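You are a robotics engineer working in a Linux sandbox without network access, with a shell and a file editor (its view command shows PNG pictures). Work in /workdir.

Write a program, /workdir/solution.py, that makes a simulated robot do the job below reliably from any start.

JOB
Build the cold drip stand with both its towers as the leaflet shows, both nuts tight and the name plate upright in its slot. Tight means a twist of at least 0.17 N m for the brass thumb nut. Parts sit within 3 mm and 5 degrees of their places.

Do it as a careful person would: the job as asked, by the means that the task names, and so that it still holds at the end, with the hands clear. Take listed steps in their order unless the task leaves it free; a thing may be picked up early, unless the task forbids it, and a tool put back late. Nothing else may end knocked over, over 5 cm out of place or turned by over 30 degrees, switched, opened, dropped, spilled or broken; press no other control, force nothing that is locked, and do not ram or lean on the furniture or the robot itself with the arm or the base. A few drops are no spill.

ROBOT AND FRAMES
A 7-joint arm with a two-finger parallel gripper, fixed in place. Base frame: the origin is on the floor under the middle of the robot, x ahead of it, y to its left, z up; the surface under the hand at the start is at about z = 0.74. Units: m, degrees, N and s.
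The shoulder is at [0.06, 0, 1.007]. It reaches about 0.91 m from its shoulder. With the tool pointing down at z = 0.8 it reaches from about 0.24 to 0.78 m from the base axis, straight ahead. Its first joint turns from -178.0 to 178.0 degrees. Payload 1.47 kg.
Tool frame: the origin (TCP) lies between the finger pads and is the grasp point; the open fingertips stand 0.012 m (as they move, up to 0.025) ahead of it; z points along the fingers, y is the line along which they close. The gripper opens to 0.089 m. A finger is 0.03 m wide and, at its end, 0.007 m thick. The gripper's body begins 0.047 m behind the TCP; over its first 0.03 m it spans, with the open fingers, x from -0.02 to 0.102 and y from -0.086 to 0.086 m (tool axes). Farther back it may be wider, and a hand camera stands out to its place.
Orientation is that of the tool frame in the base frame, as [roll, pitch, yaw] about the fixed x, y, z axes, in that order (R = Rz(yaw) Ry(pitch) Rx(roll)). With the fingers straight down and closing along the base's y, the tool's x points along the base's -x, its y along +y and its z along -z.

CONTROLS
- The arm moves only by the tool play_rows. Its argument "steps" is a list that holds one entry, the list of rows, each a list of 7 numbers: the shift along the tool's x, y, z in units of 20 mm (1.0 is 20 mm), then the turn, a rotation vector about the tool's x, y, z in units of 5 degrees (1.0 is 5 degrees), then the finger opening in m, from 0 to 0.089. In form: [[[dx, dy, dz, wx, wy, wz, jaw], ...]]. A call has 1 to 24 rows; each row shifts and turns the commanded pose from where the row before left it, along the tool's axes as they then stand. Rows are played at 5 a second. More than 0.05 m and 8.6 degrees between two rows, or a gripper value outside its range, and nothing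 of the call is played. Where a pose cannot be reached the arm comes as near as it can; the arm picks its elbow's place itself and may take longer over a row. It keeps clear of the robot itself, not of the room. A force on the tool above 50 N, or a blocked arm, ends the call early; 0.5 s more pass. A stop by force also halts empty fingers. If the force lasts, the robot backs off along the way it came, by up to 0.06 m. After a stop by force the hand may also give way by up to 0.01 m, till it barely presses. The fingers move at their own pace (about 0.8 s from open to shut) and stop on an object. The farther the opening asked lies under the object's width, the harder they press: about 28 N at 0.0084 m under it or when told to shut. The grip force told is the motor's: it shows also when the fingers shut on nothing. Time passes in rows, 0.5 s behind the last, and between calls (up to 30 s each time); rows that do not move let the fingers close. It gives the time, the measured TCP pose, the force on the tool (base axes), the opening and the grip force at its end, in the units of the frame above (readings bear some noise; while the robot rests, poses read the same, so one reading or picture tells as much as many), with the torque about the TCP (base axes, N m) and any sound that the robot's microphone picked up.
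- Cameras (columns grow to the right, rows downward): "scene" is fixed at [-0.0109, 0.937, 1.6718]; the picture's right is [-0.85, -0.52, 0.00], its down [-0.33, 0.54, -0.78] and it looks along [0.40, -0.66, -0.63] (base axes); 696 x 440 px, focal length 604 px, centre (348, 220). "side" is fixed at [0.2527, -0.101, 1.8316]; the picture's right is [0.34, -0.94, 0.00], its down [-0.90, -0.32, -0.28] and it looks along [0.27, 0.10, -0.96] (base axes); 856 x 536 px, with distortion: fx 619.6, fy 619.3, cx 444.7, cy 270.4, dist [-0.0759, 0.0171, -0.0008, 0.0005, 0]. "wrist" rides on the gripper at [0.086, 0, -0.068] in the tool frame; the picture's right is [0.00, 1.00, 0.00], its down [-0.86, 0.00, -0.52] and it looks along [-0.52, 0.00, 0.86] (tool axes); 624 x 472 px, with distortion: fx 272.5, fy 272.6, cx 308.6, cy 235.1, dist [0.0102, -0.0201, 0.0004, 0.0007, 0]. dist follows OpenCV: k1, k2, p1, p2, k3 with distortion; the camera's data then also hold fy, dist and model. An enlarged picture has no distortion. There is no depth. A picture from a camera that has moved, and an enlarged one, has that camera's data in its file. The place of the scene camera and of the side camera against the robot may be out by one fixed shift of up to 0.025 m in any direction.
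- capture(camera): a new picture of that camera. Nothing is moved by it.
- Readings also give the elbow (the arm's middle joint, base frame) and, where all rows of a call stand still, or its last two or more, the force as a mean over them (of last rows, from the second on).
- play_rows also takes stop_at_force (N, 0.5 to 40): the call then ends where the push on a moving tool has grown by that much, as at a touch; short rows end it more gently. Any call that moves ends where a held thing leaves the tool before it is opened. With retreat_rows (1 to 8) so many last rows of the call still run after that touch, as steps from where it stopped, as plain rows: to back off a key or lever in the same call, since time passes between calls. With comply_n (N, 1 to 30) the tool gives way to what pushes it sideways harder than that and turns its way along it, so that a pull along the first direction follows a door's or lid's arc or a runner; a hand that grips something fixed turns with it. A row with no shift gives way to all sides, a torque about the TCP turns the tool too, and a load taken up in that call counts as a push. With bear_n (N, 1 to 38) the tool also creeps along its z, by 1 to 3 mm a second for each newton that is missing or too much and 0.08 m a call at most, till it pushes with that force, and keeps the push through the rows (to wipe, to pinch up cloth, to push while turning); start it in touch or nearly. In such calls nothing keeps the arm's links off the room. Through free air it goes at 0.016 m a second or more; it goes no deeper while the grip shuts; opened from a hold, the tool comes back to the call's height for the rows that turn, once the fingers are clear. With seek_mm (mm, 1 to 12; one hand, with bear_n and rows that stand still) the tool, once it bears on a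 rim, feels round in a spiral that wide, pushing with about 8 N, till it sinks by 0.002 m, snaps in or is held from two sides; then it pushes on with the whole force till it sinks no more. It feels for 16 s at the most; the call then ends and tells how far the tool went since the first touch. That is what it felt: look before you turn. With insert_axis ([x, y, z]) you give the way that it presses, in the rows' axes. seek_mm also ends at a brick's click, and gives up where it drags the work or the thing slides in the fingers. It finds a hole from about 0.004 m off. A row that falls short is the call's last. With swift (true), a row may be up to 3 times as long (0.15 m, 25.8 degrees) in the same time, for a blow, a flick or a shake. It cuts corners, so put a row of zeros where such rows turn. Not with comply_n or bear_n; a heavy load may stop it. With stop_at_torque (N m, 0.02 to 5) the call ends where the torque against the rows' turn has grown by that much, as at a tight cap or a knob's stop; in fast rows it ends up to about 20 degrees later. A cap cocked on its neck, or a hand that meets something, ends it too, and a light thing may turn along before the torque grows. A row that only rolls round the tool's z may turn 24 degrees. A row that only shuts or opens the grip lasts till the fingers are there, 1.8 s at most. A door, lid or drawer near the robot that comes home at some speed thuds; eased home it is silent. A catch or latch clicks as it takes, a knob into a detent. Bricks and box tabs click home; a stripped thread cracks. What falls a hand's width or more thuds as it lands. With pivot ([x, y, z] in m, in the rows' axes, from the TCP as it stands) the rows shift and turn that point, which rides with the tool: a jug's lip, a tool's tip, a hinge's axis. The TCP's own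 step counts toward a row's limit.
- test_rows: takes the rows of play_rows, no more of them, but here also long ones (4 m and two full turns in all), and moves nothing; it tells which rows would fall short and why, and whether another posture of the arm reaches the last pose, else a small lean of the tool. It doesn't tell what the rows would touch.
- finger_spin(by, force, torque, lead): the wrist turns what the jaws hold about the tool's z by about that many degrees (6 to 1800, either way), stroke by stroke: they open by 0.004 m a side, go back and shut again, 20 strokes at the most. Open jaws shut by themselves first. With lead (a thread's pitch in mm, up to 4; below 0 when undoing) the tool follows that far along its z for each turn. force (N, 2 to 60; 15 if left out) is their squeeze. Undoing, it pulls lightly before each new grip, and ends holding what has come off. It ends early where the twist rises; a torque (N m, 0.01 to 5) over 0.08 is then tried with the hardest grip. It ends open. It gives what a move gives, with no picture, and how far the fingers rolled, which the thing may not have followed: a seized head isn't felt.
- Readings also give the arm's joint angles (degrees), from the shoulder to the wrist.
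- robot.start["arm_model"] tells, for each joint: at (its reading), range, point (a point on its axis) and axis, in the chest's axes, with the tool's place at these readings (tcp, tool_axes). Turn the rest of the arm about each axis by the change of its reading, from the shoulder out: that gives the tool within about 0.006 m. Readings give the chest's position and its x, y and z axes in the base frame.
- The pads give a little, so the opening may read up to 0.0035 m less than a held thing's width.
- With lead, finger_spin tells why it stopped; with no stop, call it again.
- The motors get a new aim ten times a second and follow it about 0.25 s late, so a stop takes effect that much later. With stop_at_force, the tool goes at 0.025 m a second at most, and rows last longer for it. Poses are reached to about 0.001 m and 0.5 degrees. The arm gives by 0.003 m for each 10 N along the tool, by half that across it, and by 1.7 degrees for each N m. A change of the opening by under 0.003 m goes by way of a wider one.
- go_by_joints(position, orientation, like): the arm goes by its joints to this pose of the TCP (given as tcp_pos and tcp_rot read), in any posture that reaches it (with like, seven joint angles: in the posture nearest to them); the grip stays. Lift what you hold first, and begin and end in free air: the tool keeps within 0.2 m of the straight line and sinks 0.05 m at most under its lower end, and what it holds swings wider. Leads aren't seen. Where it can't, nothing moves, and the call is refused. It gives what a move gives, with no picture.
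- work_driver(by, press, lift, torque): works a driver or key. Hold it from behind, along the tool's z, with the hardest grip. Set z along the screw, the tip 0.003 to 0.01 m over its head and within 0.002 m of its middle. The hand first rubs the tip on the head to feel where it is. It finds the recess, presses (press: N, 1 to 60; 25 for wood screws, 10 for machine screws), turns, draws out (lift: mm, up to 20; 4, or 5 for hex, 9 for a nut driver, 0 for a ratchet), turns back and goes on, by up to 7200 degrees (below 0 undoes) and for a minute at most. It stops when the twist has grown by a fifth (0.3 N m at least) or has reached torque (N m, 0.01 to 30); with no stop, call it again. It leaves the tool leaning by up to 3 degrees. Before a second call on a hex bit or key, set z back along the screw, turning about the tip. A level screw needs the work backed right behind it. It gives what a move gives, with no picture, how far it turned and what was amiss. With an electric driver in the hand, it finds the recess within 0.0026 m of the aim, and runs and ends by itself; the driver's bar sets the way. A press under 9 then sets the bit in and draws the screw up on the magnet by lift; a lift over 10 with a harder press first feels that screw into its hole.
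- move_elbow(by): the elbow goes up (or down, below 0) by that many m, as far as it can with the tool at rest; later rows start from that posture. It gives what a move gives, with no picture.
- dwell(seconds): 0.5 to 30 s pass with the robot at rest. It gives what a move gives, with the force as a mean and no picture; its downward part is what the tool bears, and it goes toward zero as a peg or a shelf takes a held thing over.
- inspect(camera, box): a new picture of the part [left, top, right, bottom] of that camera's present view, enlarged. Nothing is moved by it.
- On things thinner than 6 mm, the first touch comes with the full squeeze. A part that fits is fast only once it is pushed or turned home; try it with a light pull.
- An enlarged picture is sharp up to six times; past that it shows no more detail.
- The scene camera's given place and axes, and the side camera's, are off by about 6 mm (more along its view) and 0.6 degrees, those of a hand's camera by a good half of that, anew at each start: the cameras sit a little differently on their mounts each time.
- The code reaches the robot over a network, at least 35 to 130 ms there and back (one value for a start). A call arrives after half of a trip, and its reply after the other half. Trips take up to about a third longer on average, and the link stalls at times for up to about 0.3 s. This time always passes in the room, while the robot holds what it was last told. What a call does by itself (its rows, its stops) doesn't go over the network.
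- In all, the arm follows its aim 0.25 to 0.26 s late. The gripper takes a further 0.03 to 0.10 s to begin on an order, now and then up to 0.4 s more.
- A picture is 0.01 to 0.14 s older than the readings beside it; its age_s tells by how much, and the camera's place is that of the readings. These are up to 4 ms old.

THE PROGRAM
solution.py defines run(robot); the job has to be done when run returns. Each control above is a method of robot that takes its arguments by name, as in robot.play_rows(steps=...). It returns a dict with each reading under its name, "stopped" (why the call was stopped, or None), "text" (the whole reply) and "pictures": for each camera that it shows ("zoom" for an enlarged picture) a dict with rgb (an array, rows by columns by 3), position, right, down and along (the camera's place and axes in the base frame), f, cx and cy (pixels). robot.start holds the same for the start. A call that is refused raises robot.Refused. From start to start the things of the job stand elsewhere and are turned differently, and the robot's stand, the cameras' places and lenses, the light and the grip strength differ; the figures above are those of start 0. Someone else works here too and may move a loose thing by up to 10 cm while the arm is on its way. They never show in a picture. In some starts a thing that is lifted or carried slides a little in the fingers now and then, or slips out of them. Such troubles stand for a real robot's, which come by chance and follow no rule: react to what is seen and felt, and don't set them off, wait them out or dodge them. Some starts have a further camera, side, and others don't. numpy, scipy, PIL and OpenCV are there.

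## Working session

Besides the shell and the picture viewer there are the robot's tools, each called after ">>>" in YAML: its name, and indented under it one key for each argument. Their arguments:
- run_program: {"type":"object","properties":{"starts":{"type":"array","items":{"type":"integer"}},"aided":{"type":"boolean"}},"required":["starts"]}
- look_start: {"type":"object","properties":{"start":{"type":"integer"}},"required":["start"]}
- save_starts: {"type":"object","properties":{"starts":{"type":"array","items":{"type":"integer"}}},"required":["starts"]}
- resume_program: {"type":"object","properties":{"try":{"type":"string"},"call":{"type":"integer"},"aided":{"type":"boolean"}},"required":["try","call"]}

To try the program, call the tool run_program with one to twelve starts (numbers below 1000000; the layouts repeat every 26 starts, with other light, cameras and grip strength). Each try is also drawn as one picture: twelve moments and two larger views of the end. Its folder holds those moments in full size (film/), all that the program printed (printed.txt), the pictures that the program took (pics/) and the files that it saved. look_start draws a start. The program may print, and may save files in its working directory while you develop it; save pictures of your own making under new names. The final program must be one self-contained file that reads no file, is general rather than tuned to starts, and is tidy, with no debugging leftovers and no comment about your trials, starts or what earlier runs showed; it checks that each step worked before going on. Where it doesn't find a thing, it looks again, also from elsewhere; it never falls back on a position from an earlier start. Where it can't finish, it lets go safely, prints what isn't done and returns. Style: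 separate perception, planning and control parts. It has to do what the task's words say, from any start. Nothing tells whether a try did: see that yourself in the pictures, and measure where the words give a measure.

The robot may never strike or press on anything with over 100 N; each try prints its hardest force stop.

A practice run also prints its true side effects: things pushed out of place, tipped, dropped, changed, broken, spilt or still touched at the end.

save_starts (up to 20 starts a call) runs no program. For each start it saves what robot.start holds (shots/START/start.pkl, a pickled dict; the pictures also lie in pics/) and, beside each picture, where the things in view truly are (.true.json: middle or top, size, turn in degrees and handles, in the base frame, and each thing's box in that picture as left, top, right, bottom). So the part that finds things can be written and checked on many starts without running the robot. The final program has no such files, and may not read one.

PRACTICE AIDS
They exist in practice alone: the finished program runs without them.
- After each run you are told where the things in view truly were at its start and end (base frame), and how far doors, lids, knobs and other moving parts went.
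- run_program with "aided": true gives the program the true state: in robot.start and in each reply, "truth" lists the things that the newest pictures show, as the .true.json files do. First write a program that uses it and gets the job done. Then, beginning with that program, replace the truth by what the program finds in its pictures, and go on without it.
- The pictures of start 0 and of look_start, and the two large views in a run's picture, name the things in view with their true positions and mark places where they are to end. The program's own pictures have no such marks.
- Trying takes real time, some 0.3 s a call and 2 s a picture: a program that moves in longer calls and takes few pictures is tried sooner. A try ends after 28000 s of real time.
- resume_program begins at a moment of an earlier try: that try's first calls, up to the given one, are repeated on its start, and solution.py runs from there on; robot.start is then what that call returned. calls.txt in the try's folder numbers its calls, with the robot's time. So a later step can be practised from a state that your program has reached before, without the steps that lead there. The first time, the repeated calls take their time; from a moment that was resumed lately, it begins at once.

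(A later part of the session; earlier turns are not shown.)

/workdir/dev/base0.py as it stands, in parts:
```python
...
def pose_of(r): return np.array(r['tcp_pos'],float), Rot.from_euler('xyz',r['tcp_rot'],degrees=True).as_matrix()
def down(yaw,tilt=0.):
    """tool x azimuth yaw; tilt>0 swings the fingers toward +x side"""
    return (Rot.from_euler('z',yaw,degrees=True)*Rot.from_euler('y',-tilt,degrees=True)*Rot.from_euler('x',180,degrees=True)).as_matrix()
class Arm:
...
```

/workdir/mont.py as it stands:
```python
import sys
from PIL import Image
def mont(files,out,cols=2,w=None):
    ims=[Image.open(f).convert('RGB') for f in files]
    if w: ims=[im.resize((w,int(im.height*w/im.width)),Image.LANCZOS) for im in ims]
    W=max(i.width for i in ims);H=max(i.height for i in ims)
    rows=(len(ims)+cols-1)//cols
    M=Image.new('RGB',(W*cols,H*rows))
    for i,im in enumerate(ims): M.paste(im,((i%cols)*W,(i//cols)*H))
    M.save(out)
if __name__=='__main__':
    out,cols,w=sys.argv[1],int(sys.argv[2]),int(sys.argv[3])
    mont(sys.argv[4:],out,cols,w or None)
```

>>> run_program:
  starts: [0]

```text
start 0: the program ran to its end; ended at 21 s after 21 calls; force stops 0; side effects: none; picture: runs/005_start0/film.png
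truly, at the start (base frame, m): amber carafe middle [0.526, 0.249, 0.777], turned 93.0 degrees; wooden column middle [0.36, 0.401, 0.788], turned -54.0 degrees; clear brew glass middle [0.472, 0.342, 0.774], turned -94.0 degrees; steel filter basket middle [0.646, 0.209, 0.762], turned 23.0 degrees; white spreader disc middle [0.67, 0.357, 0.748], turned 82.0 degrees; black drip valve middle [0.49, 0.459, 0.754], turned -98.0 degrees; blue water tank middle [0.286, 0.305, 0.769], turned -129.0 degrees; wooden tank lid middle [0.677, 0.452, 0.752], turned 40.0 degrees; amber carafe middle [0.72, -0.318, 0.777], turned -60.0 degrees; wooden column middle [0.614, 0.102, 0.788], turned 71.0 degrees; clear brew glass middle [0.522, -0.197, 0.774], turned -138.0 degrees; steel filter basket middle [0.37, -0.404, 0.762], turned -166.0 degrees; white spreader disc middle [0.536, -0.292, 0.748], turned -97.0 degrees; black drip valve middle [0.413, -0.2, 0.754], turned -94.0 degrees; blue water tank middle [0.576, -0.436, 0.769], turned -118.0 degrees; wooden tank lid middle [0.403, -0.294, 0.752], turned -18.0 degrees
truly, at the end (base frame, m): amber carafe middle [0.526, 0.249, 0.777], turned 93.0 degrees; wooden column middle [0.36, 0.401, 0.788], turned -54.0 degrees; clear brew glass middle [0.472, 0.342, 0.774], turned -94.0 degrees; steel filter basket middle [0.646, 0.209, 0.762], turned 23.0 degrees; white spreader disc middle [0.67, 0.357, 0.748], turned 82.0 degrees; black drip valve middle [0.49, 0.459, 0.754], turned -98.0 degrees; blue water tank middle [0.286, 0.305, 0.769], turned -129.0 degrees; wooden tank lid middle [0.677, 0.452, 0.752], turned 40.0 degrees; amber carafe middle [0.72, -0.318, 0.777], turned -60.0 degrees; wooden column middle [0.614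, 0.102, 0.788], turned 71.0 degrees; clear brew glass middle [0.522, -0.197, 0.774], turned -138.0 degrees; steel filter basket middle [0.37, -0.404, 0.762], turned -166.0 degrees; white spreader disc middle [0.536, -0.292, 0.748], turned -97.0 degrees; black drip valve middle [0.413, -0.2, 0.754], turned -94.0 degrees; blue water tank middle [0.576, -0.436, 0.769], turned -118.0 degrees; wooden tank lid middle [0.403, -0.294, 0.752], turned -18.0 degrees
nt 1, 7 at its end (1 is at the shoulder); short by 0.401 m and 0.0 degrees; no clear posture reaches the last pose from here)', 'would fall short': 'row 1 (row 1: joint 1, 7 at its end (1 is at the shoulder); short by 0.401 m and 0.0 degrees; no clear posture reaches the last pose from here)', 'pictures': {}}
move [0.48 0.07 0.93] err [ -55.4 -190.7   82.3] rot [-0.51  0.17  7.4 ] J [-158.1, -111.7, 26.3, 117.4, 81.9, 154.9, 175.4] F [0.6, 0.6, 0.4] t 8.0 real 1.1 [] None
move [0.48 0.07 0.93] err [ -55.6 -190.8   82.6] rot [-0.31  0.08  7.3 ] J [-158.2, -111.5, 26.4, 117.4, 82.0, 155.0, 175.3] F [-0.2, -0.6, -0.5] t 8.8 real 0.9 [] None
shot 0 1.8192777633666992 ['stopped', 'text', 'taken', 'pictures']
shot 1 1.6076850891113281 ['stopped', 'text', '2.04 times; it has an f, cx and cy of its own', 'pictures']
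move [0.53 0.02 0.93] err [-105.6 -140.8   82.6] rot [-0.18  0.31 97.3 ] J [-158.2, -111.5, 26.4, 117.4, 81.9, 155.0, 175.3] F [-0.1, -0.3, -1.2] t 9.7 real 1.0 [] None
move [0.53 0.02 0.93] err [-105.6 -140.8   82.6] rot [-0.18  0.31 97.3 ] J [-158.2, -111.5, 26.4, 117.4, 81.9, 155.0, 175.3] F [0.3, -0.5, 0.9] t 10.5 real 1.0 [] None
shot 2 1.8027374744415283 ['stopped', 'text', 'taken', 'pictures']
shot 3 1.2787840366363525 ['stopped', 'text', '2.04 times; it has an f, cx and cy of its own', 'pictures']
move [ 0.48 -0.03  0.93] err [0.5 0.7 0.8] rot [ 0.3 -0.1 -0. ] J [-115.3, -97.0, 59.6, 122.9, 79.0, 119.4, 30.9] F [0.6, 0.7, 0.1] t 15.7 real 4.7 [] None
move [ 0.48 -0.03  0.93] err [-0.1 -0.6  0.6] rot [ 0.2 -0.  -0.1] J [-115.4, -97.0, 59.7, 122.9, 78.9, 119.3, 30.8] F [-0.9, -0.2, 0.0] t 16.4 real 1.2 [] None
shot 4 1.965517282485962 ['stopped', 'text', 'taken', 'pictures']
shot 5 1.3741486072540283 ['stopped', 'text', '2.04 times; it has an f, cx and cy of its own', 'pictures']
move [0.45 0.02 1.1 ] err [ 1.   2.3 -1.2] rot [-0.6 -0.   0.1] J [-107.8, -72.8, 48.2, 105.7, 56.9, 121.8, -50.1] F [0.7, 0.3, -0.8] t 19.6 real 2.7 [] None
shot 6 1.9662432670593262 ['stopped', 'text', 'taken', 'pictures']
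1.8246800899505615 t: 21.3
tcp_pos: [0.4497, 0.2496, 1.0497]
tcp_rot: [179.8, 0.2, 29.9]
ft_force: [-0.9, -0.7, 0.2]
moment: [0.02, 0.01, -0.02]
gripper_width: 0.0889
grip_force: 0.0
joint angles: [-62.3, -32.8, 75.5, 105.0, 31.5, 85.2, -22.3]
elbow: [0.0365, 0.1542, 1.2592]
chest position: [-0.0, 0.0002, 1.0069]
chest axes: [[1.0, 0.0001, 0.0], [-0.0001, 1.0, 0.0], [0.0, 0.0, 1.0]]
shot 7 1.6891875267028809 ['stopped', 'text', 'taken', 'pictures']
```

```bash
cd /workdir; ls runs/005_start0 runs/005_start0/*/ | head -60; head -c 3500 runs/005_start0/printed.txt; cat runs/005_start0/calls.txt | cut -c1-200
```

```text
runs/005_start0:
calls.txt
film
film.png
pics
printed.txt
shots.pkl
solution.py

runs/005_start0/film/:
00_0s.png
01_0s.png
02_5s.png
03_5s.png
04_11s.png
05_11s.png
06_16s.png
07_16s.png
08_21s.png
09_21s.png
10_21s.png
11_21s.png

runs/005_start0/pics/:
000_scene.json
000_scene.png
000_side.json
000_side.png
000_wrist.json
000_wrist.png
009_wrist.json
009_wrist.png
010_zoom.json
010_zoom.png
014_wrist.json
014_wrist.png
015_zoom.json
015_zoom.png
019_wrist.json
019_wrist.png
020_zoom.json
020_zoom.png
022_wrist.json
022_wrist.png
025_wrist.json
025_wrist.png
move [ 0.4  -0.2   1.05] err [ 0.5 -0.4  0.5] rot [ 0.23 -0.16 -0.1 ] J [-139.8, -78.0, 51.4, 113.1, 60.7, 118.8, 175.4] F [-1.3, -0.2, -0.2] t 3.7 real 3.3 [] None
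t: 3.7
tcp_pos: [0.4005, -0.2004, 1.0505]
tcp_rot: [179.8, -0.2, 99.9]
ft_force: [-1.3, -0.2, -0.2]
moment: [0.02, -0.01, 0.02]
gripper_width: 0.0889
grip_force: 0.1
joint angles: [-139.8, -78.0, 51.4, 113.1, 60.7, 118.8, 175.4]
elbow: [0.2987, 0.1501, 1.1004]
joints allow a turn about the tool's z of: [0.0, -360.0]
chest position: [-0.0, 0.0002, 1.0069]
chest axes: [[1.0, 0.0, 0.0], [0.0, 1.0, 0.0], [0.0, 0.0, 1.0]]
move [ 0.4  -0.2   1.05] err [ 0.5  0.  -1. ] rot [-0.05  0.3  -0.1 ] J [-139.6, -78.3, 51.6, 113.2, 60.5, 118.6, 175.4] F [0.4, -0.9, 0.3] t 5.2 real 1.4 [] None
[0.4004, -0.1999, 1.0491] [-179.7, 0.0, 99.9]
[0.4004, -0.1999, 1.0491] [-179.7, 0.0, 99.9]
{'stopped': None, 'text': 'would fall short: row 1 (row 1: joint 1, 7 at its end (1 is at the shoulder); short by 0.401 m and 0.0 degrees; no clear posture reaches the last pose from here)', 'would fall short': 'row 1 (row 1: joint 1, 7 at its end (1 is at the shoulder); short by 0.401 m and 0.0 degrees; no clear posture reaches the last pose from here)', 'pictures': {}}
move [0.48 0.07 0.93] err [ -55.4 -190.7   82.3] rot [-0.51  0.17  7.4 ] J [-158.1, -111.7, 26.3, 117.4, 81.9, 154.9, 175.4] F [0.6, 0.6, 0.4] t 8.0 real 1.1 [] None
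move [0.48 0.07 0.93] err [ -55.6 -190.8   82.6] rot [-0.31  0.08  7.3 ] J [-158.2, -111.5, 26.4, 117.4, 82.0, 155.0, 175.3] F [-0.2, -0.6, -0.5] t 8.8 real 0.9 [] None
shot 0 1.8192777633666992 ['stopped', 'text', 'taken', 'pictures']
shot 1 1.6076850891113281 ['stopped', 'text', '2.04 times; it has an f, cx and cy of its own', 'pictures']
move [0.53 0.02 0.93] err [-105.6 -140.8   82.6] rot [-0.18  0.31 97.3 ] J [-158.2, -111.5, 26.4, 117.4, 81.9, 155.0, 175.3] F [-0.1, -0.3, -1.2] t 9.7 real 1.0 [] None
move [0.53 0.02 0.93] err [-105.6 -140.8   82.6] rot [-0.18  0.31 97.3 ] J [-158.2, -111.5, 26.4, 117.4, 81.9, 155.0, 175.3] F [0.3, -0.5, 0.9] t 10.5 real 1.0 [] None
shot 2 1.8027374744415283 ['stopped', 'text', 'taken', 'pictures']
shot 3 1.2787840366363525 ['stopped', 'text', '2.04 times; it has an f, cx and cy of its own', 'pictures']
move [ 0.48 -0.03  0.93] err [0.5 0.7 0.8] rot [ 0.3 -0.1 -0. ] J [-115.3, -97.0, 59.6, 122.9, 79.0, 119.4, 30.9] F [0.6, 0.7, 0.1] t 15.7 real 4.7 [] None
move [ 0.48 -0.03  0.93] err [-0.1 -0.6  0.6] rot [ 0.2 -0.  -0.1] J [-115.4, -97.0, 59.7, 122.9, 78.9, 119.3, 30.8] F [-0.9, -0.2, 0.0] t 16.4 real 1.2 [] None
shot 4 1.965517282485962 ['stopped', 'text', 'taken', 'pictures']
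shot 5 1.3741486072540283 ['stopped', 'text', '2.04 times; it has an f, cx and cy of its own', 'pictures']
move [0.45 0.02 1.1 ] err [ 1.   2.3 -1.2] rot [-0.6 -0.   0.1] J [-107.8, -72.8, 48.2, 105.7, 56.9, 121.8, -50.1] F [0.7, 0.3, -0.8] t 19.6 real 2.7 [] None
shot 6 1.9662432670593262 ['stopped', 'text', 'taken', 'pictures']
1.8246800899505615 t: 21.3
tcp_pos: [0.4497, 0.2496, 1.0497]
tcp_rot: [179.8, 0.2, 29.9]
ft_force: [-0.9, -0.7, 0.2]
moment: [0.02, 0.01, -0.02]
gripper_width: 0.0889
grip_force: 0.0
joint angles: [-62.3, -32.8, 75.5, 105.0, 31.5, 85.2, -22.3]
elbow: [0.0365, 0.1542, 1.2592]
chest position: [-0.0, 0.0002, 1.0069]
chest axes: [[1.0, 0.0001, 0.0], [-0.0001, 1.0, 0.0], [0.0, 0.0, 1.0]]
shot 7 1.6891875267028809 ['stopped', 'text', 'taken', 'pictures']
1 3.7 s play_rows
2 5.2 s play_rows
3 6.0 s play_rows
4 6.8 s play_rows
5 6.8 s test_rows
6 8.0 s play_rows
7 8.8 s play_rows
8 8.8 s capture
9 8.9 s inspect
10 9.7 s play_rows
11 10.5 s play_rows
12 10.6 s capture
13 10.7 s inspect
14 15.7 s play_rows
15 16.4 s play_rows
16 16.5 s capture
17 16.6 s inspect
18 19.6 s play_rows
19 19.6 s capture
20 21.3 s go_by_joints
21 21.4 s capture
```

View /workdir/runs/005_start0/film.png

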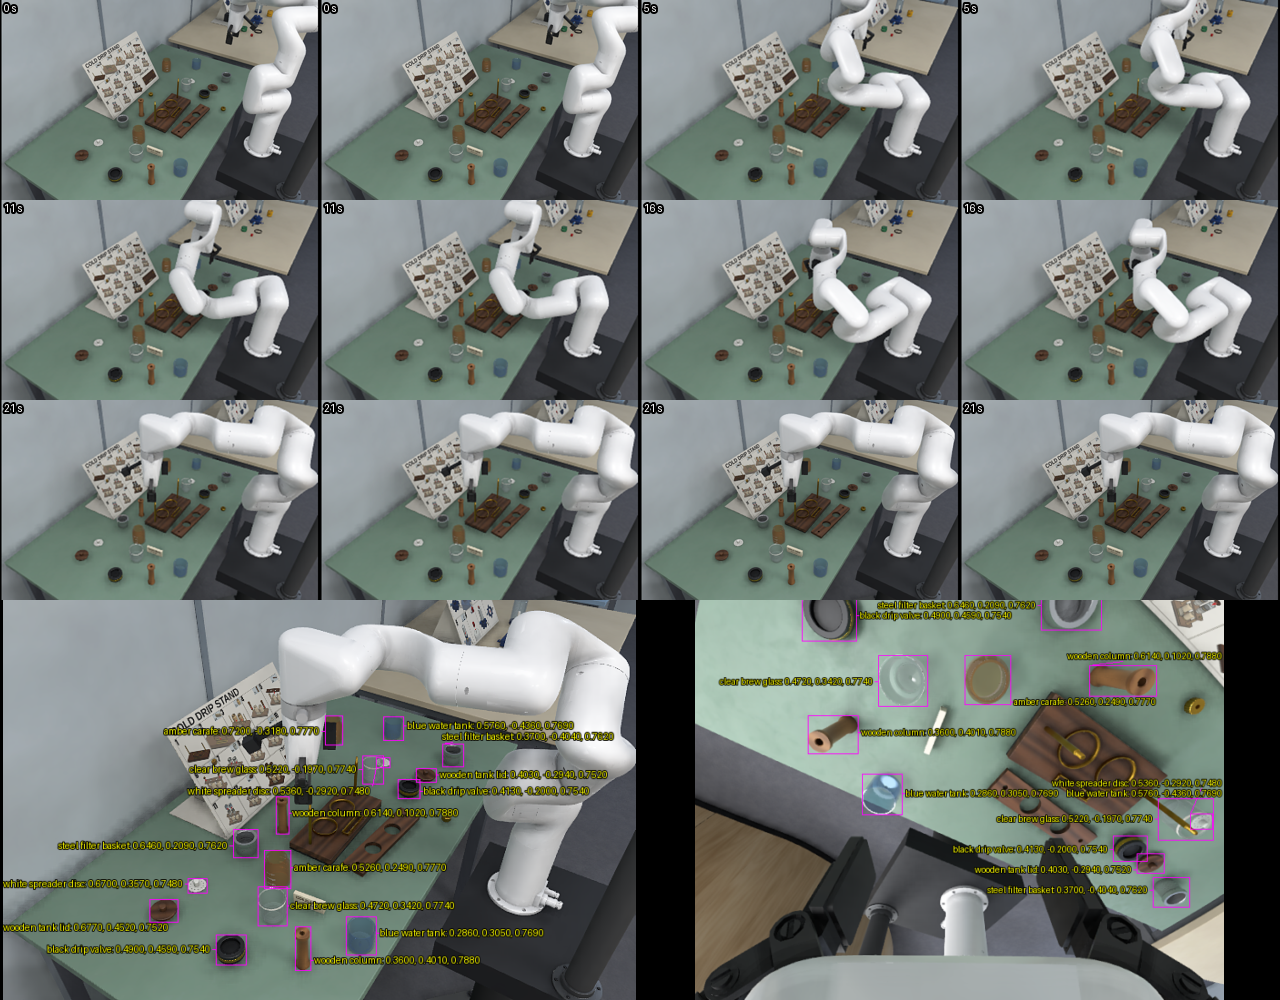

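```bash
cd /workdir
cat >> dev/base0.py <<'EOF'
def wrap(a): return (a+180)%360-180
def like(p,R):
    az=np.degrees(np.arctan2(p[1],p[0]-0.06)); yaw=np.degrees(np.arctan2(R[1,1],R[0,1]))+90
    return [float(v) for v in (az,10,0,100,0,80,wrap(az-yaw))]
def jgo(a,p,R):
    p=np.array(p,float); t=time.time()
    r=a.last=a.robot.go_by_joints(position=[float(v) for v in p],orientation=[float(v) for v in Rot.from_matrix(R).as_euler('xyz',degrees=True)],like=like(p,R))
    q,Q=pose_of(r)
    print('jgo',np.round(p,4),'err',np.round((q-p)*1000,1),'rot',np.round(np.degrees(Rot.from_matrix(Q@R.T).as_rotvec()),2),'J',r['joint angles'],'t',r['t'],'real %.1f'%(time.time()-t),r['stopped'])
    return r
def proj(pic,P):
    d=np.atleast_2d(P)-pic['position']
    z=d@pic['along']; return np.stack([pic['f']*(d@pic['right'])/z+pic['cx'],pic['f']*(d@pic['down'])/z+pic['cy']],1)
CAMP=np.array([0.087,0,-0.0705]); CAMA=np.array([-0.5185,0,0.8551])
class Shots:
    def __init__(s,a): s.a=a; s.all=[]; s.full=None
    def shot(s,tag='',at=None,rad=0.05):
        r=s.a.robot.capture(camera='wrist') if at is None else None
        if at is not None:
            p,R=pose_of(s.a.last)
            pic=dict(position=p+R@CAMP,along=R@CAMA,right=R[:,1],down=R@np.array([-0.8551,0,-0.5185]),f=272.5,cx=308.6,cy=235.1)
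            u,v=proj(pic,np.array(at))[0]; h=272.5*rad/((np.array(at)-pic['position'])@pic['along'])
            box=[int(max(0,u-h*1.32)),int(max(0,v-h)),int(min(624,u+h*1.32)),int(min(472,v+h))]
            r=s.a.robot.inspect(camera='wrist',box=box)
        p=list(r['pictures'].values())[0]
        s.all.append(dict(p,tag=tag,tcp_pos=s.a.last['tcp_pos'],tcp_rot=s.a.last['tcp_rot'],joints=s.a.last['joint angles']))
        pickle.dump(s.all,open('shots.pkl','wb'))
EOF
cat dev/base0.py > solution.py; cat >> solution.py <<'EOF'
def run(robot):
    a=Arm(robot); S=Shots(a)
    c=np.array([0.48,0.02,0.76])
    S.shot('start')
    jgo(a,[0.45,0.02,1.1],down(-90)); S.shot('high')
    for yaw,tilt,h in ((-160,0,0.2),(-90,0,0.2),(-90,25,0.22),(-30,0,0.17),(0,25,0.2),(40,0,0.17),(90,0,0.2),(90,20,0.17),(150,0,0.17),(150,25,0.2)):
        R=down(yaw,tilt); al=R@CAMA
        cam=c-al*(h+0.07)/abs(al[2]); p=cam-R@CAMP
        p=p-0.05*np.array([np.cos(np.radians(yaw)),np.sin(np.radians(yaw)),0])
        jgo(a,p,R); S.shot('base'); S.shot('basezoom',c,0.1)
    things=dict(carafe=[0.526,0.249,0.777],column=[0.36,0.401,0.788],glass=[0.472,0.342,0.774],basket=[0.37,-0.404,0.762],disc=[0.536,-0.292,0.748],valve=[0.413,-0.2,0.754],tank=[0.286,0.305,0.769],lid=[0.403,-0.294,0.752],nut=[0.26,-0.13,0.747],plate=[0.41,0.275,0.755],shelf=[0.355,0.02,0.75])
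    for n,c in things.items():
        c=np.array(c); az=np.degrees(np.arctan2(c[1],c[0]-0.06))
        for yaw,tilt,d in ((az+60,20,0.25),(az-20,-35,0.34)):
            R=down(yaw,tilt); al=R@Rot.from_euler('y',12,degrees=True).apply(CAMA)
            cam=c-al*d; p=cam-R@CAMP
            try:
                if p[2]<0.9: p[2]=0.9
                jgo(a,p,R); S.shot(n,c,{'shelf':0.12,'column':0.065,'nut':0.04}.get(n,0.055))
            except robot.Refused as e: print(e)
EOF
```

```text
(no output)
```

>>> run_program:
  starts: [0]

```text
start 0: the program ran to its end; ended at 58 s after 68 calls; force stops 0; side effects: none; picture: runs/006_start0/film.png
truly, at the start (base frame, m): amber carafe middle [0.526, 0.249, 0.777], turned 93.0 degrees; wooden column middle [0.36, 0.401, 0.788], turned -54.0 degrees; clear brew glass middle [0.472, 0.342, 0.774], turned -94.0 degrees; steel filter basket middle [0.646, 0.209, 0.762], turned 23.0 degrees; white spreader disc middle [0.67, 0.357, 0.748], turned 82.0 degrees; black drip valve middle [0.49, 0.459, 0.754], turned -98.0 degrees; blue water tank middle [0.286, 0.305, 0.769], turned -129.0 degrees; wooden tank lid middle [0.677, 0.452, 0.752], turned 40.0 degrees; amber carafe middle [0.72, -0.318, 0.777], turned -60.0 degrees; wooden column middle [0.614, 0.102, 0.788], turned 71.0 degrees; clear brew glass middle [0.522, -0.197, 0.774], turned -138.0 degrees; steel filter basket middle [0.37, -0.404, 0.762], turned -166.0 degrees; white spreader disc middle [0.536, -0.292, 0.748], turned -97.0 degrees; black drip valve middle [0.413, -0.2, 0.754], turned -94.0 degrees; blue water tank middle [0.576, -0.436, 0.769], turned -118.0 degrees; wooden tank lid middle [0.403, -0.294, 0.752], turned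 -18.0 degrees
truly, at the end (base frame, m): amber carafe middle [0.526, 0.249, 0.777], turned 93.0 degrees; wooden column middle [0.36, 0.401, 0.788], turned -54.0 degrees; clear brew glass middle [0.472, 0.342, 0.774], turned -94.0 degrees; steel filter basket middle [0.646, 0.209, 0.762], turned 23.0 degrees; white spreader disc middle [0.67, 0.357, 0.748], turned 82.0 degrees; black drip valve middle [0.49, 0.459, 0.754], turned -98.0 degrees; blue water tank middle [0.286, 0.305, 0.769], turned -129.0 degrees; wooden tank lid middle [0.677, 0.452, 0.752], turned 40.0 degrees; amber carafe middle [0.72, -0.318, 0.777], turned -60.0 degrees; wooden column middle [0.614, 0.102, 0.788], turned 71.0 degrees; clear brew glass middle [0.522, -0.197, 0.774], turned -138.0 degrees; steel filter basket middle [0.37, -0.404, 0.762], turned -166.0 degrees; white spreader disc middle [0.536, -0.292, 0.748], turned -97.0 degrees; black drip valve middle [0.413, -0.2, 0.754], turned -94.0 degrees; blue water tank middle [0.576, -0.436, 0.769], turned -118.0 degrees; wooden tank lid middle [0.403, -0.294, 0.752], turned -18.0 degrees
 -0.8, -14.1, 129.5, 22.9, 58.8, -117.9] t 21.7 real 1.1 None
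jgo [0.4726 0.0243 0.9295] err [0.1 0.8 0.5] rot [-0.14 -0.04  0.2 ] J [31.5, -9.3, -27.0, 132.3, -5.3, 56.1, -142.5] t 23.3 real 1.0 None
jgo [ 0.5403 -0.0148  0.9293] err [-0.5  0.2  0.5] rot [ 0.11 -0.18  0.12] J [-14.5, 22.7, 9.5, 92.6, 6.7, 87.7, -156.8] t 25.2 real 1.1 None
jgo [0.524 0.188 0.931] err [0.1 0.4 0.1] rot [-0.1   0.   -0.02] J [40.6, 4.8, -26.1, 120.6, 27.0, 52.4, -89.5] t 27.5 real 1.3 None
it found no way there; nothing moved
jgo [0.384  0.3449 0.942 ] err [-0.6  0.5  0. ] rot [-0.17  0.13  0.07] J [51.5, -1.4, -12.0, 125.4, 23.9, 52.8, -87.9] t 29.3 real 1.0 None
it found no way there; nothing moved
jgo [0.4823 0.2819 0.928 ] err [ 0.6  0.2 -0.1] rot [0.13 0.4  0.14] J [43.7, 6.4, -17.5, 118.9, 27.3, 52.6, -89.7] t 30.4 real 0.8 None
it found no way there; nothing moved
jgo [ 0.3095 -0.412   0.916 ] err [-0.7  0.2  0.2] rot [0.08 0.11 0.13] J [-31.6, 2.6, -34.7, 125.6, 27.4, 49.8, -91.2] t 33.3 real 1.8 None
it found no way there; nothing moved
jgo [ 0.4824 -0.3211  0.902 ] err [-0.5 -0.5  0. ] rot [-0.05  0.09  0.03] J [-28.6, 12.3, -15.9, 115.9, 29.6, 50.0, -91.4] t 35.4 real 1.2 None
it found no way there; nothing moved
jgo [ 0.3604 -0.2309  0.908 ] err [-0.8 -0.5 -0.1] rot [0.   0.   0.13] J [-62.7, -16.2, 15.4, 145.4, 31.5, 50.6, -98.7] t 37.2 real 1.0 None
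it found no way there; nothing moved
jgo [0.3103 0.249  0.923 ] err [-1.1 -0.   0.2] rot [-0.2  -0.29 -0.13] J [1.7, -26.5, 30.9, 147.8, 39.0, 59.2, -105.0] t 39.4 real 1.4 None
jgo [0.423  0.3955 0.9599] err [-0.9  0.1  0.1] rot [-0.01 -0.13  0.1 ] J [41.1, 53.5, 8.4, 38.8, 1.7, 121.9, 15.1] t 43.5 real 2.3 None
jgo [ 0.3455 -0.3143  0.906 ] err [-0.8 -0.2 -0.1] rot [0.14 0.16 0.07] J [-60.1, -7.0, 4.3, 137.6, 27.2, 47.6, -93.5] t 46.5 real 1.8 None
it found no way there; nothing moved
jgo [ 0.2056 -0.1577  0.901 ] err [-0.1  0.1  0.5] rot [-0.2  -0.44 -0.01] J [-90.7, -58.1, 21.4, 169.0, 38.7, 77.2, -119.2] t 48.4 real 1.1 None
jgo [ 0.3587 -0.2612  0.9379] err [ 0.4 -0.2  0. ] rot [ 0.   -0.    0.02] J [-50.6, 16.8, 7.1, 100.8, 3.6, 97.1, 9.2] t 51.8 real 2.0 None
jgo [0.4187 0.2146 0.909 ] err [-0.2 -0.2 -0.1] rot [ 0.13 -0.17  0.17] J [6.3, -8.9, 16.1, 138.7, 29.8, 48.6, -95.7] t 54.8 real 1.5 None
it found no way there; nothing moved
it found no way there; nothing moved
jgo [ 0.5127 -0.0256  0.9409] err [ 0.2 -0.7  0.7] rot [ 0.05 -0.12 -0.14] J [-13.3, 27.9, 8.8, 84.2, 2.9, 102.4, 11.7] t 58.0 real 1.6 None
```

```bash
cd /workdir; cat runs/$(ls runs | tail -1)/printed.txt | cut -c1-190
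```

```text
jgo [0.45 0.02 1.1 ] err [ 0.8 -1.1  0.1] rot [-0.1  0.1 -0. ] J [2.1, -16.5, 0.6, 112.0, 0.0, 84.6, 92.7] t 2.7 real 1.3 None
jgo [0.4549 0.0109 0.9595] err [0.  0.1 0.2] rot [ 0.26 -0.12  0.  ] J [-23.5, -15.1, 23.4, 132.6, 7.0, 61.3, 155.7] t 5.5 real 1.4 None
jgo [ 0.48   -0.0067  0.9595] err [ 0.4  0.2 -0.1] rot [0.1 0.1 0. ] J [-9.0, -8.7, 7.7, 127.6, 1.5, 61.2, 87.9] t 7.8 real 1.1 None
jgo [0.48   0.0874 0.9493] err [-0.  -0.1  0.3] rot [-0.   -0.09 -0.06] J [21.6, 0.3, 1.6, 120.5, -24.2, 71.2, 123.7] t 10.2 real 1.2 None
jgo [0.4874 0.0157 0.9295] err [-0.1  0.3  0.3] rot [-0.09  0.05 -0.1 ] J [2.7, -5.5, -0.5, 129.4, -0.1, 56.1, 32.4] t 13.7 real 1.6 None
jgo [0.4104 0.02   0.9293] err [-0.2 -0.  -0. ] rot [-0.09 -0.1   0.16] J [35.9, -44.5, -35.6, 163.2, -45.5, 37.0, 36.0] t 15.7 real 1.2 None
jgo [0.4865 0.0255 0.9295] err [ 0.5 -0.1  0. ] rot [0.15 0.13 0.  ] J [3.4, -5.3, -0.1, 129.3, 0.2, 56.2, -36.8] t 18.1 real 1.3 None
jgo [0.48   0.0467 0.9595] err [0.  0.4 0.4] rot [ 0.  -0.1  0.1] J [7.6, -8.5, -1.1, 127.4, -0.2, 60.9, -83.5] t 20.0 real 1.1 None
jgo [ 0.48  -0.04   0.904] err [-0.1 -0.3 -0.4] rot [ 0.3  -0.09 -0.03] J [-0.5, -0.8, -14.1, 129.5, 22.9, 58.8, -117.9] t 21.7 real 1.1 None
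jgo [0.4726 0.0243 0.9295] err [0.1 0.8 0.5] rot [-0.14 -0.04  0.2 ] J [31.5, -9.3, -27.0, 132.3, -5.3, 56.1, -142.5] t 23.3 real 1.0 None
jgo [ 0.5403 -0.0148  0.9293] err [-0.5  0.2  0.5] rot [ 0.11 -0.18  0.12] J [-14.5, 22.7, 9.5, 92.6, 6.7, 87.7, -156.8] t 25.2 real 1.1 None
jgo [0.524 0.188 0.931] err [0.1 0.4 0.1] rot [-0.1   0.   -0.02] J [40.6, 4.8, -26.1, 120.6, 27.0, 52.4, -89.5] t 27.5 real 1.3 None
it found no way there; nothing moved
jgo [0.384  0.3449 0.942 ] err [-0.6  0.5  0. ] rot [-0.17  0.13  0.07] J [51.5, -1.4, -12.0, 125.4, 23.9, 52.8, -87.9] t 29.3 real 1.0 None
it found no way there; nothing moved
jgo [0.4823 0.2819 0.928 ] err [ 0.6  0.2 -0.1] rot [0.13 0.4  0.14] J [43.7, 6.4, -17.5, 118.9, 27.3, 52.6, -89.7] t 30.4 real 0.8 None
it found no way there; nothing moved
jgo [ 0.3095 -0.412   0.916 ] err [-0.7  0.2  0.2] rot [0.08 0.11 0.13] J [-31.6, 2.6, -34.7, 125.6, 27.4, 49.8, -91.2] t 33.3 real 1.8 None
it found no way there; nothing moved
jgo [ 0.4824 -0.3211  0.902 ] err [-0.5 -0.5  0. ] rot [-0.05  0.09  0.03] J [-28.6, 12.3, -15.9, 115.9, 29.6, 50.0, -91.4] t 35.4 real 1.2 None
it found no way there; nothing moved
jgo [ 0.3604 -0.2309  0.908 ] err [-0.8 -0.5 -0.1] rot [0.   0.   0.13] J [-62.7, -16.2, 15.4, 145.4, 31.5, 50.6, -98.7] t 37.2 real 1.0 None
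it found no way there; nothing moved
jgo [0.3103 0.249  0.923 ] err [-1.1 -0.   0.2] rot [-0.2  -0.29 -0.13] J [1.7, -26.5, 30.9, 147.8, 39.0, 59.2, -105.0] t 39.4 real 1.4 None
jgo [0.423  0.3955 0.9599] err [-0.9  0.1  0.1] rot [-0.01 -0.13  0.1 ] J [41.1, 53.5, 8.4, 38.8, 1.7, 121.9, 15.1] t 43.5 real 2.3 None
jgo [ 0.3455 -0.3143  0.906 ] err [-0.8 -0.2 -0.1] rot [0.14 0.16 0.07] J [-60.1, -7.0, 4.3, 137.6, 27.2, 47.6, -93.5] t 46.5 real 1.8 None
it found no way there; nothing moved
jgo [ 0.2056 -0.1577  0.901 ] err [-0.1  0.1  0.5] rot [-0.2  -0.44 -0.01] J [-90.7, -58.1, 21.4, 169.0, 38.7, 77.2, -119.2] t 48.4 real 1.1 None
jgo [ 0.3587 -0.2612  0.9379] err [ 0.4 -0.2  0. ] rot [ 0.   -0.    0.02] J [-50.6, 16.8, 7.1, 100.8, 3.6, 97.1, 9.2] t 51.8 real 2.0 None
jgo [0.4187 0.2146 0.909 ] err [-0.2 -0.2 -0.1] rot [ 0.13 -0.17  0.17] J [6.3, -8.9, 16.1, 138.7, 29.8, 48.6, -95.7] t 54.8 real 1.5 None
it found no way there; nothing moved
it found no way there; nothing moved
jgo [ 0.5127 -0.0256  0.9409] err [ 0.2 -0.7  0.7] rot [ 0.05 -0.12 -0.14] J [-13.3, 27.9, 8.8, 84.2, 2.9, 102.4, 11.7] t 58.0 real 1.6 None
```

```bash
cd /workdir; python3 - <<'EOF'
import pickle,numpy as np
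from PIL import Image
S=pickle.load(open('runs/006_start0/shots.pkl','rb'))
print([(i,s['tag']) for i,s in enumerate(S)])
def mont(idx,out,cols):
    M=Image.new('RGB',(624*cols,472*((len(idx)+cols-1)//cols)))
    for k,i in enumerate(idx): M.paste(Image.fromarray(S[i]['rgb']),((k%cols)*624,(k//cols)*472))
    M.save(out)
mont([4,5,9,10,11,17],'pics/a.png',3)
mont(list(range(22,len(S)))[:12],'pics/b.png',3)
EOF
```

```text
[(0, 'start'), (1, 'high'), (2, 'base'), (3, 'basezoom'), (4, 'base'), (5, 'basezoom'), (6, 'base'), (7, 'basezoom'), (8, 'base'), (9, 'basezoom'), (10, 'base'), (11, 'basezoom'), (12, 'base'), (13, 'basezoom'), (14, 'base'), (15, 'basezoom'), (16, 'base'), (17, 'basezoom'), (18, 'base'), (19, 'basezoom'), (20, 'base'), (21, 'basezoom'), (22, 'carafe'), (23, 'column'), (24, 'glass'), (25, 'basket'), (26, 'disc'), (27, 'valve'), (28, 'tank'), (29, 'tank'), (30, 'lid'), (31, 'nut'), (32, 'nut'), (33, 'plate'), (34, 'shelf')]
```

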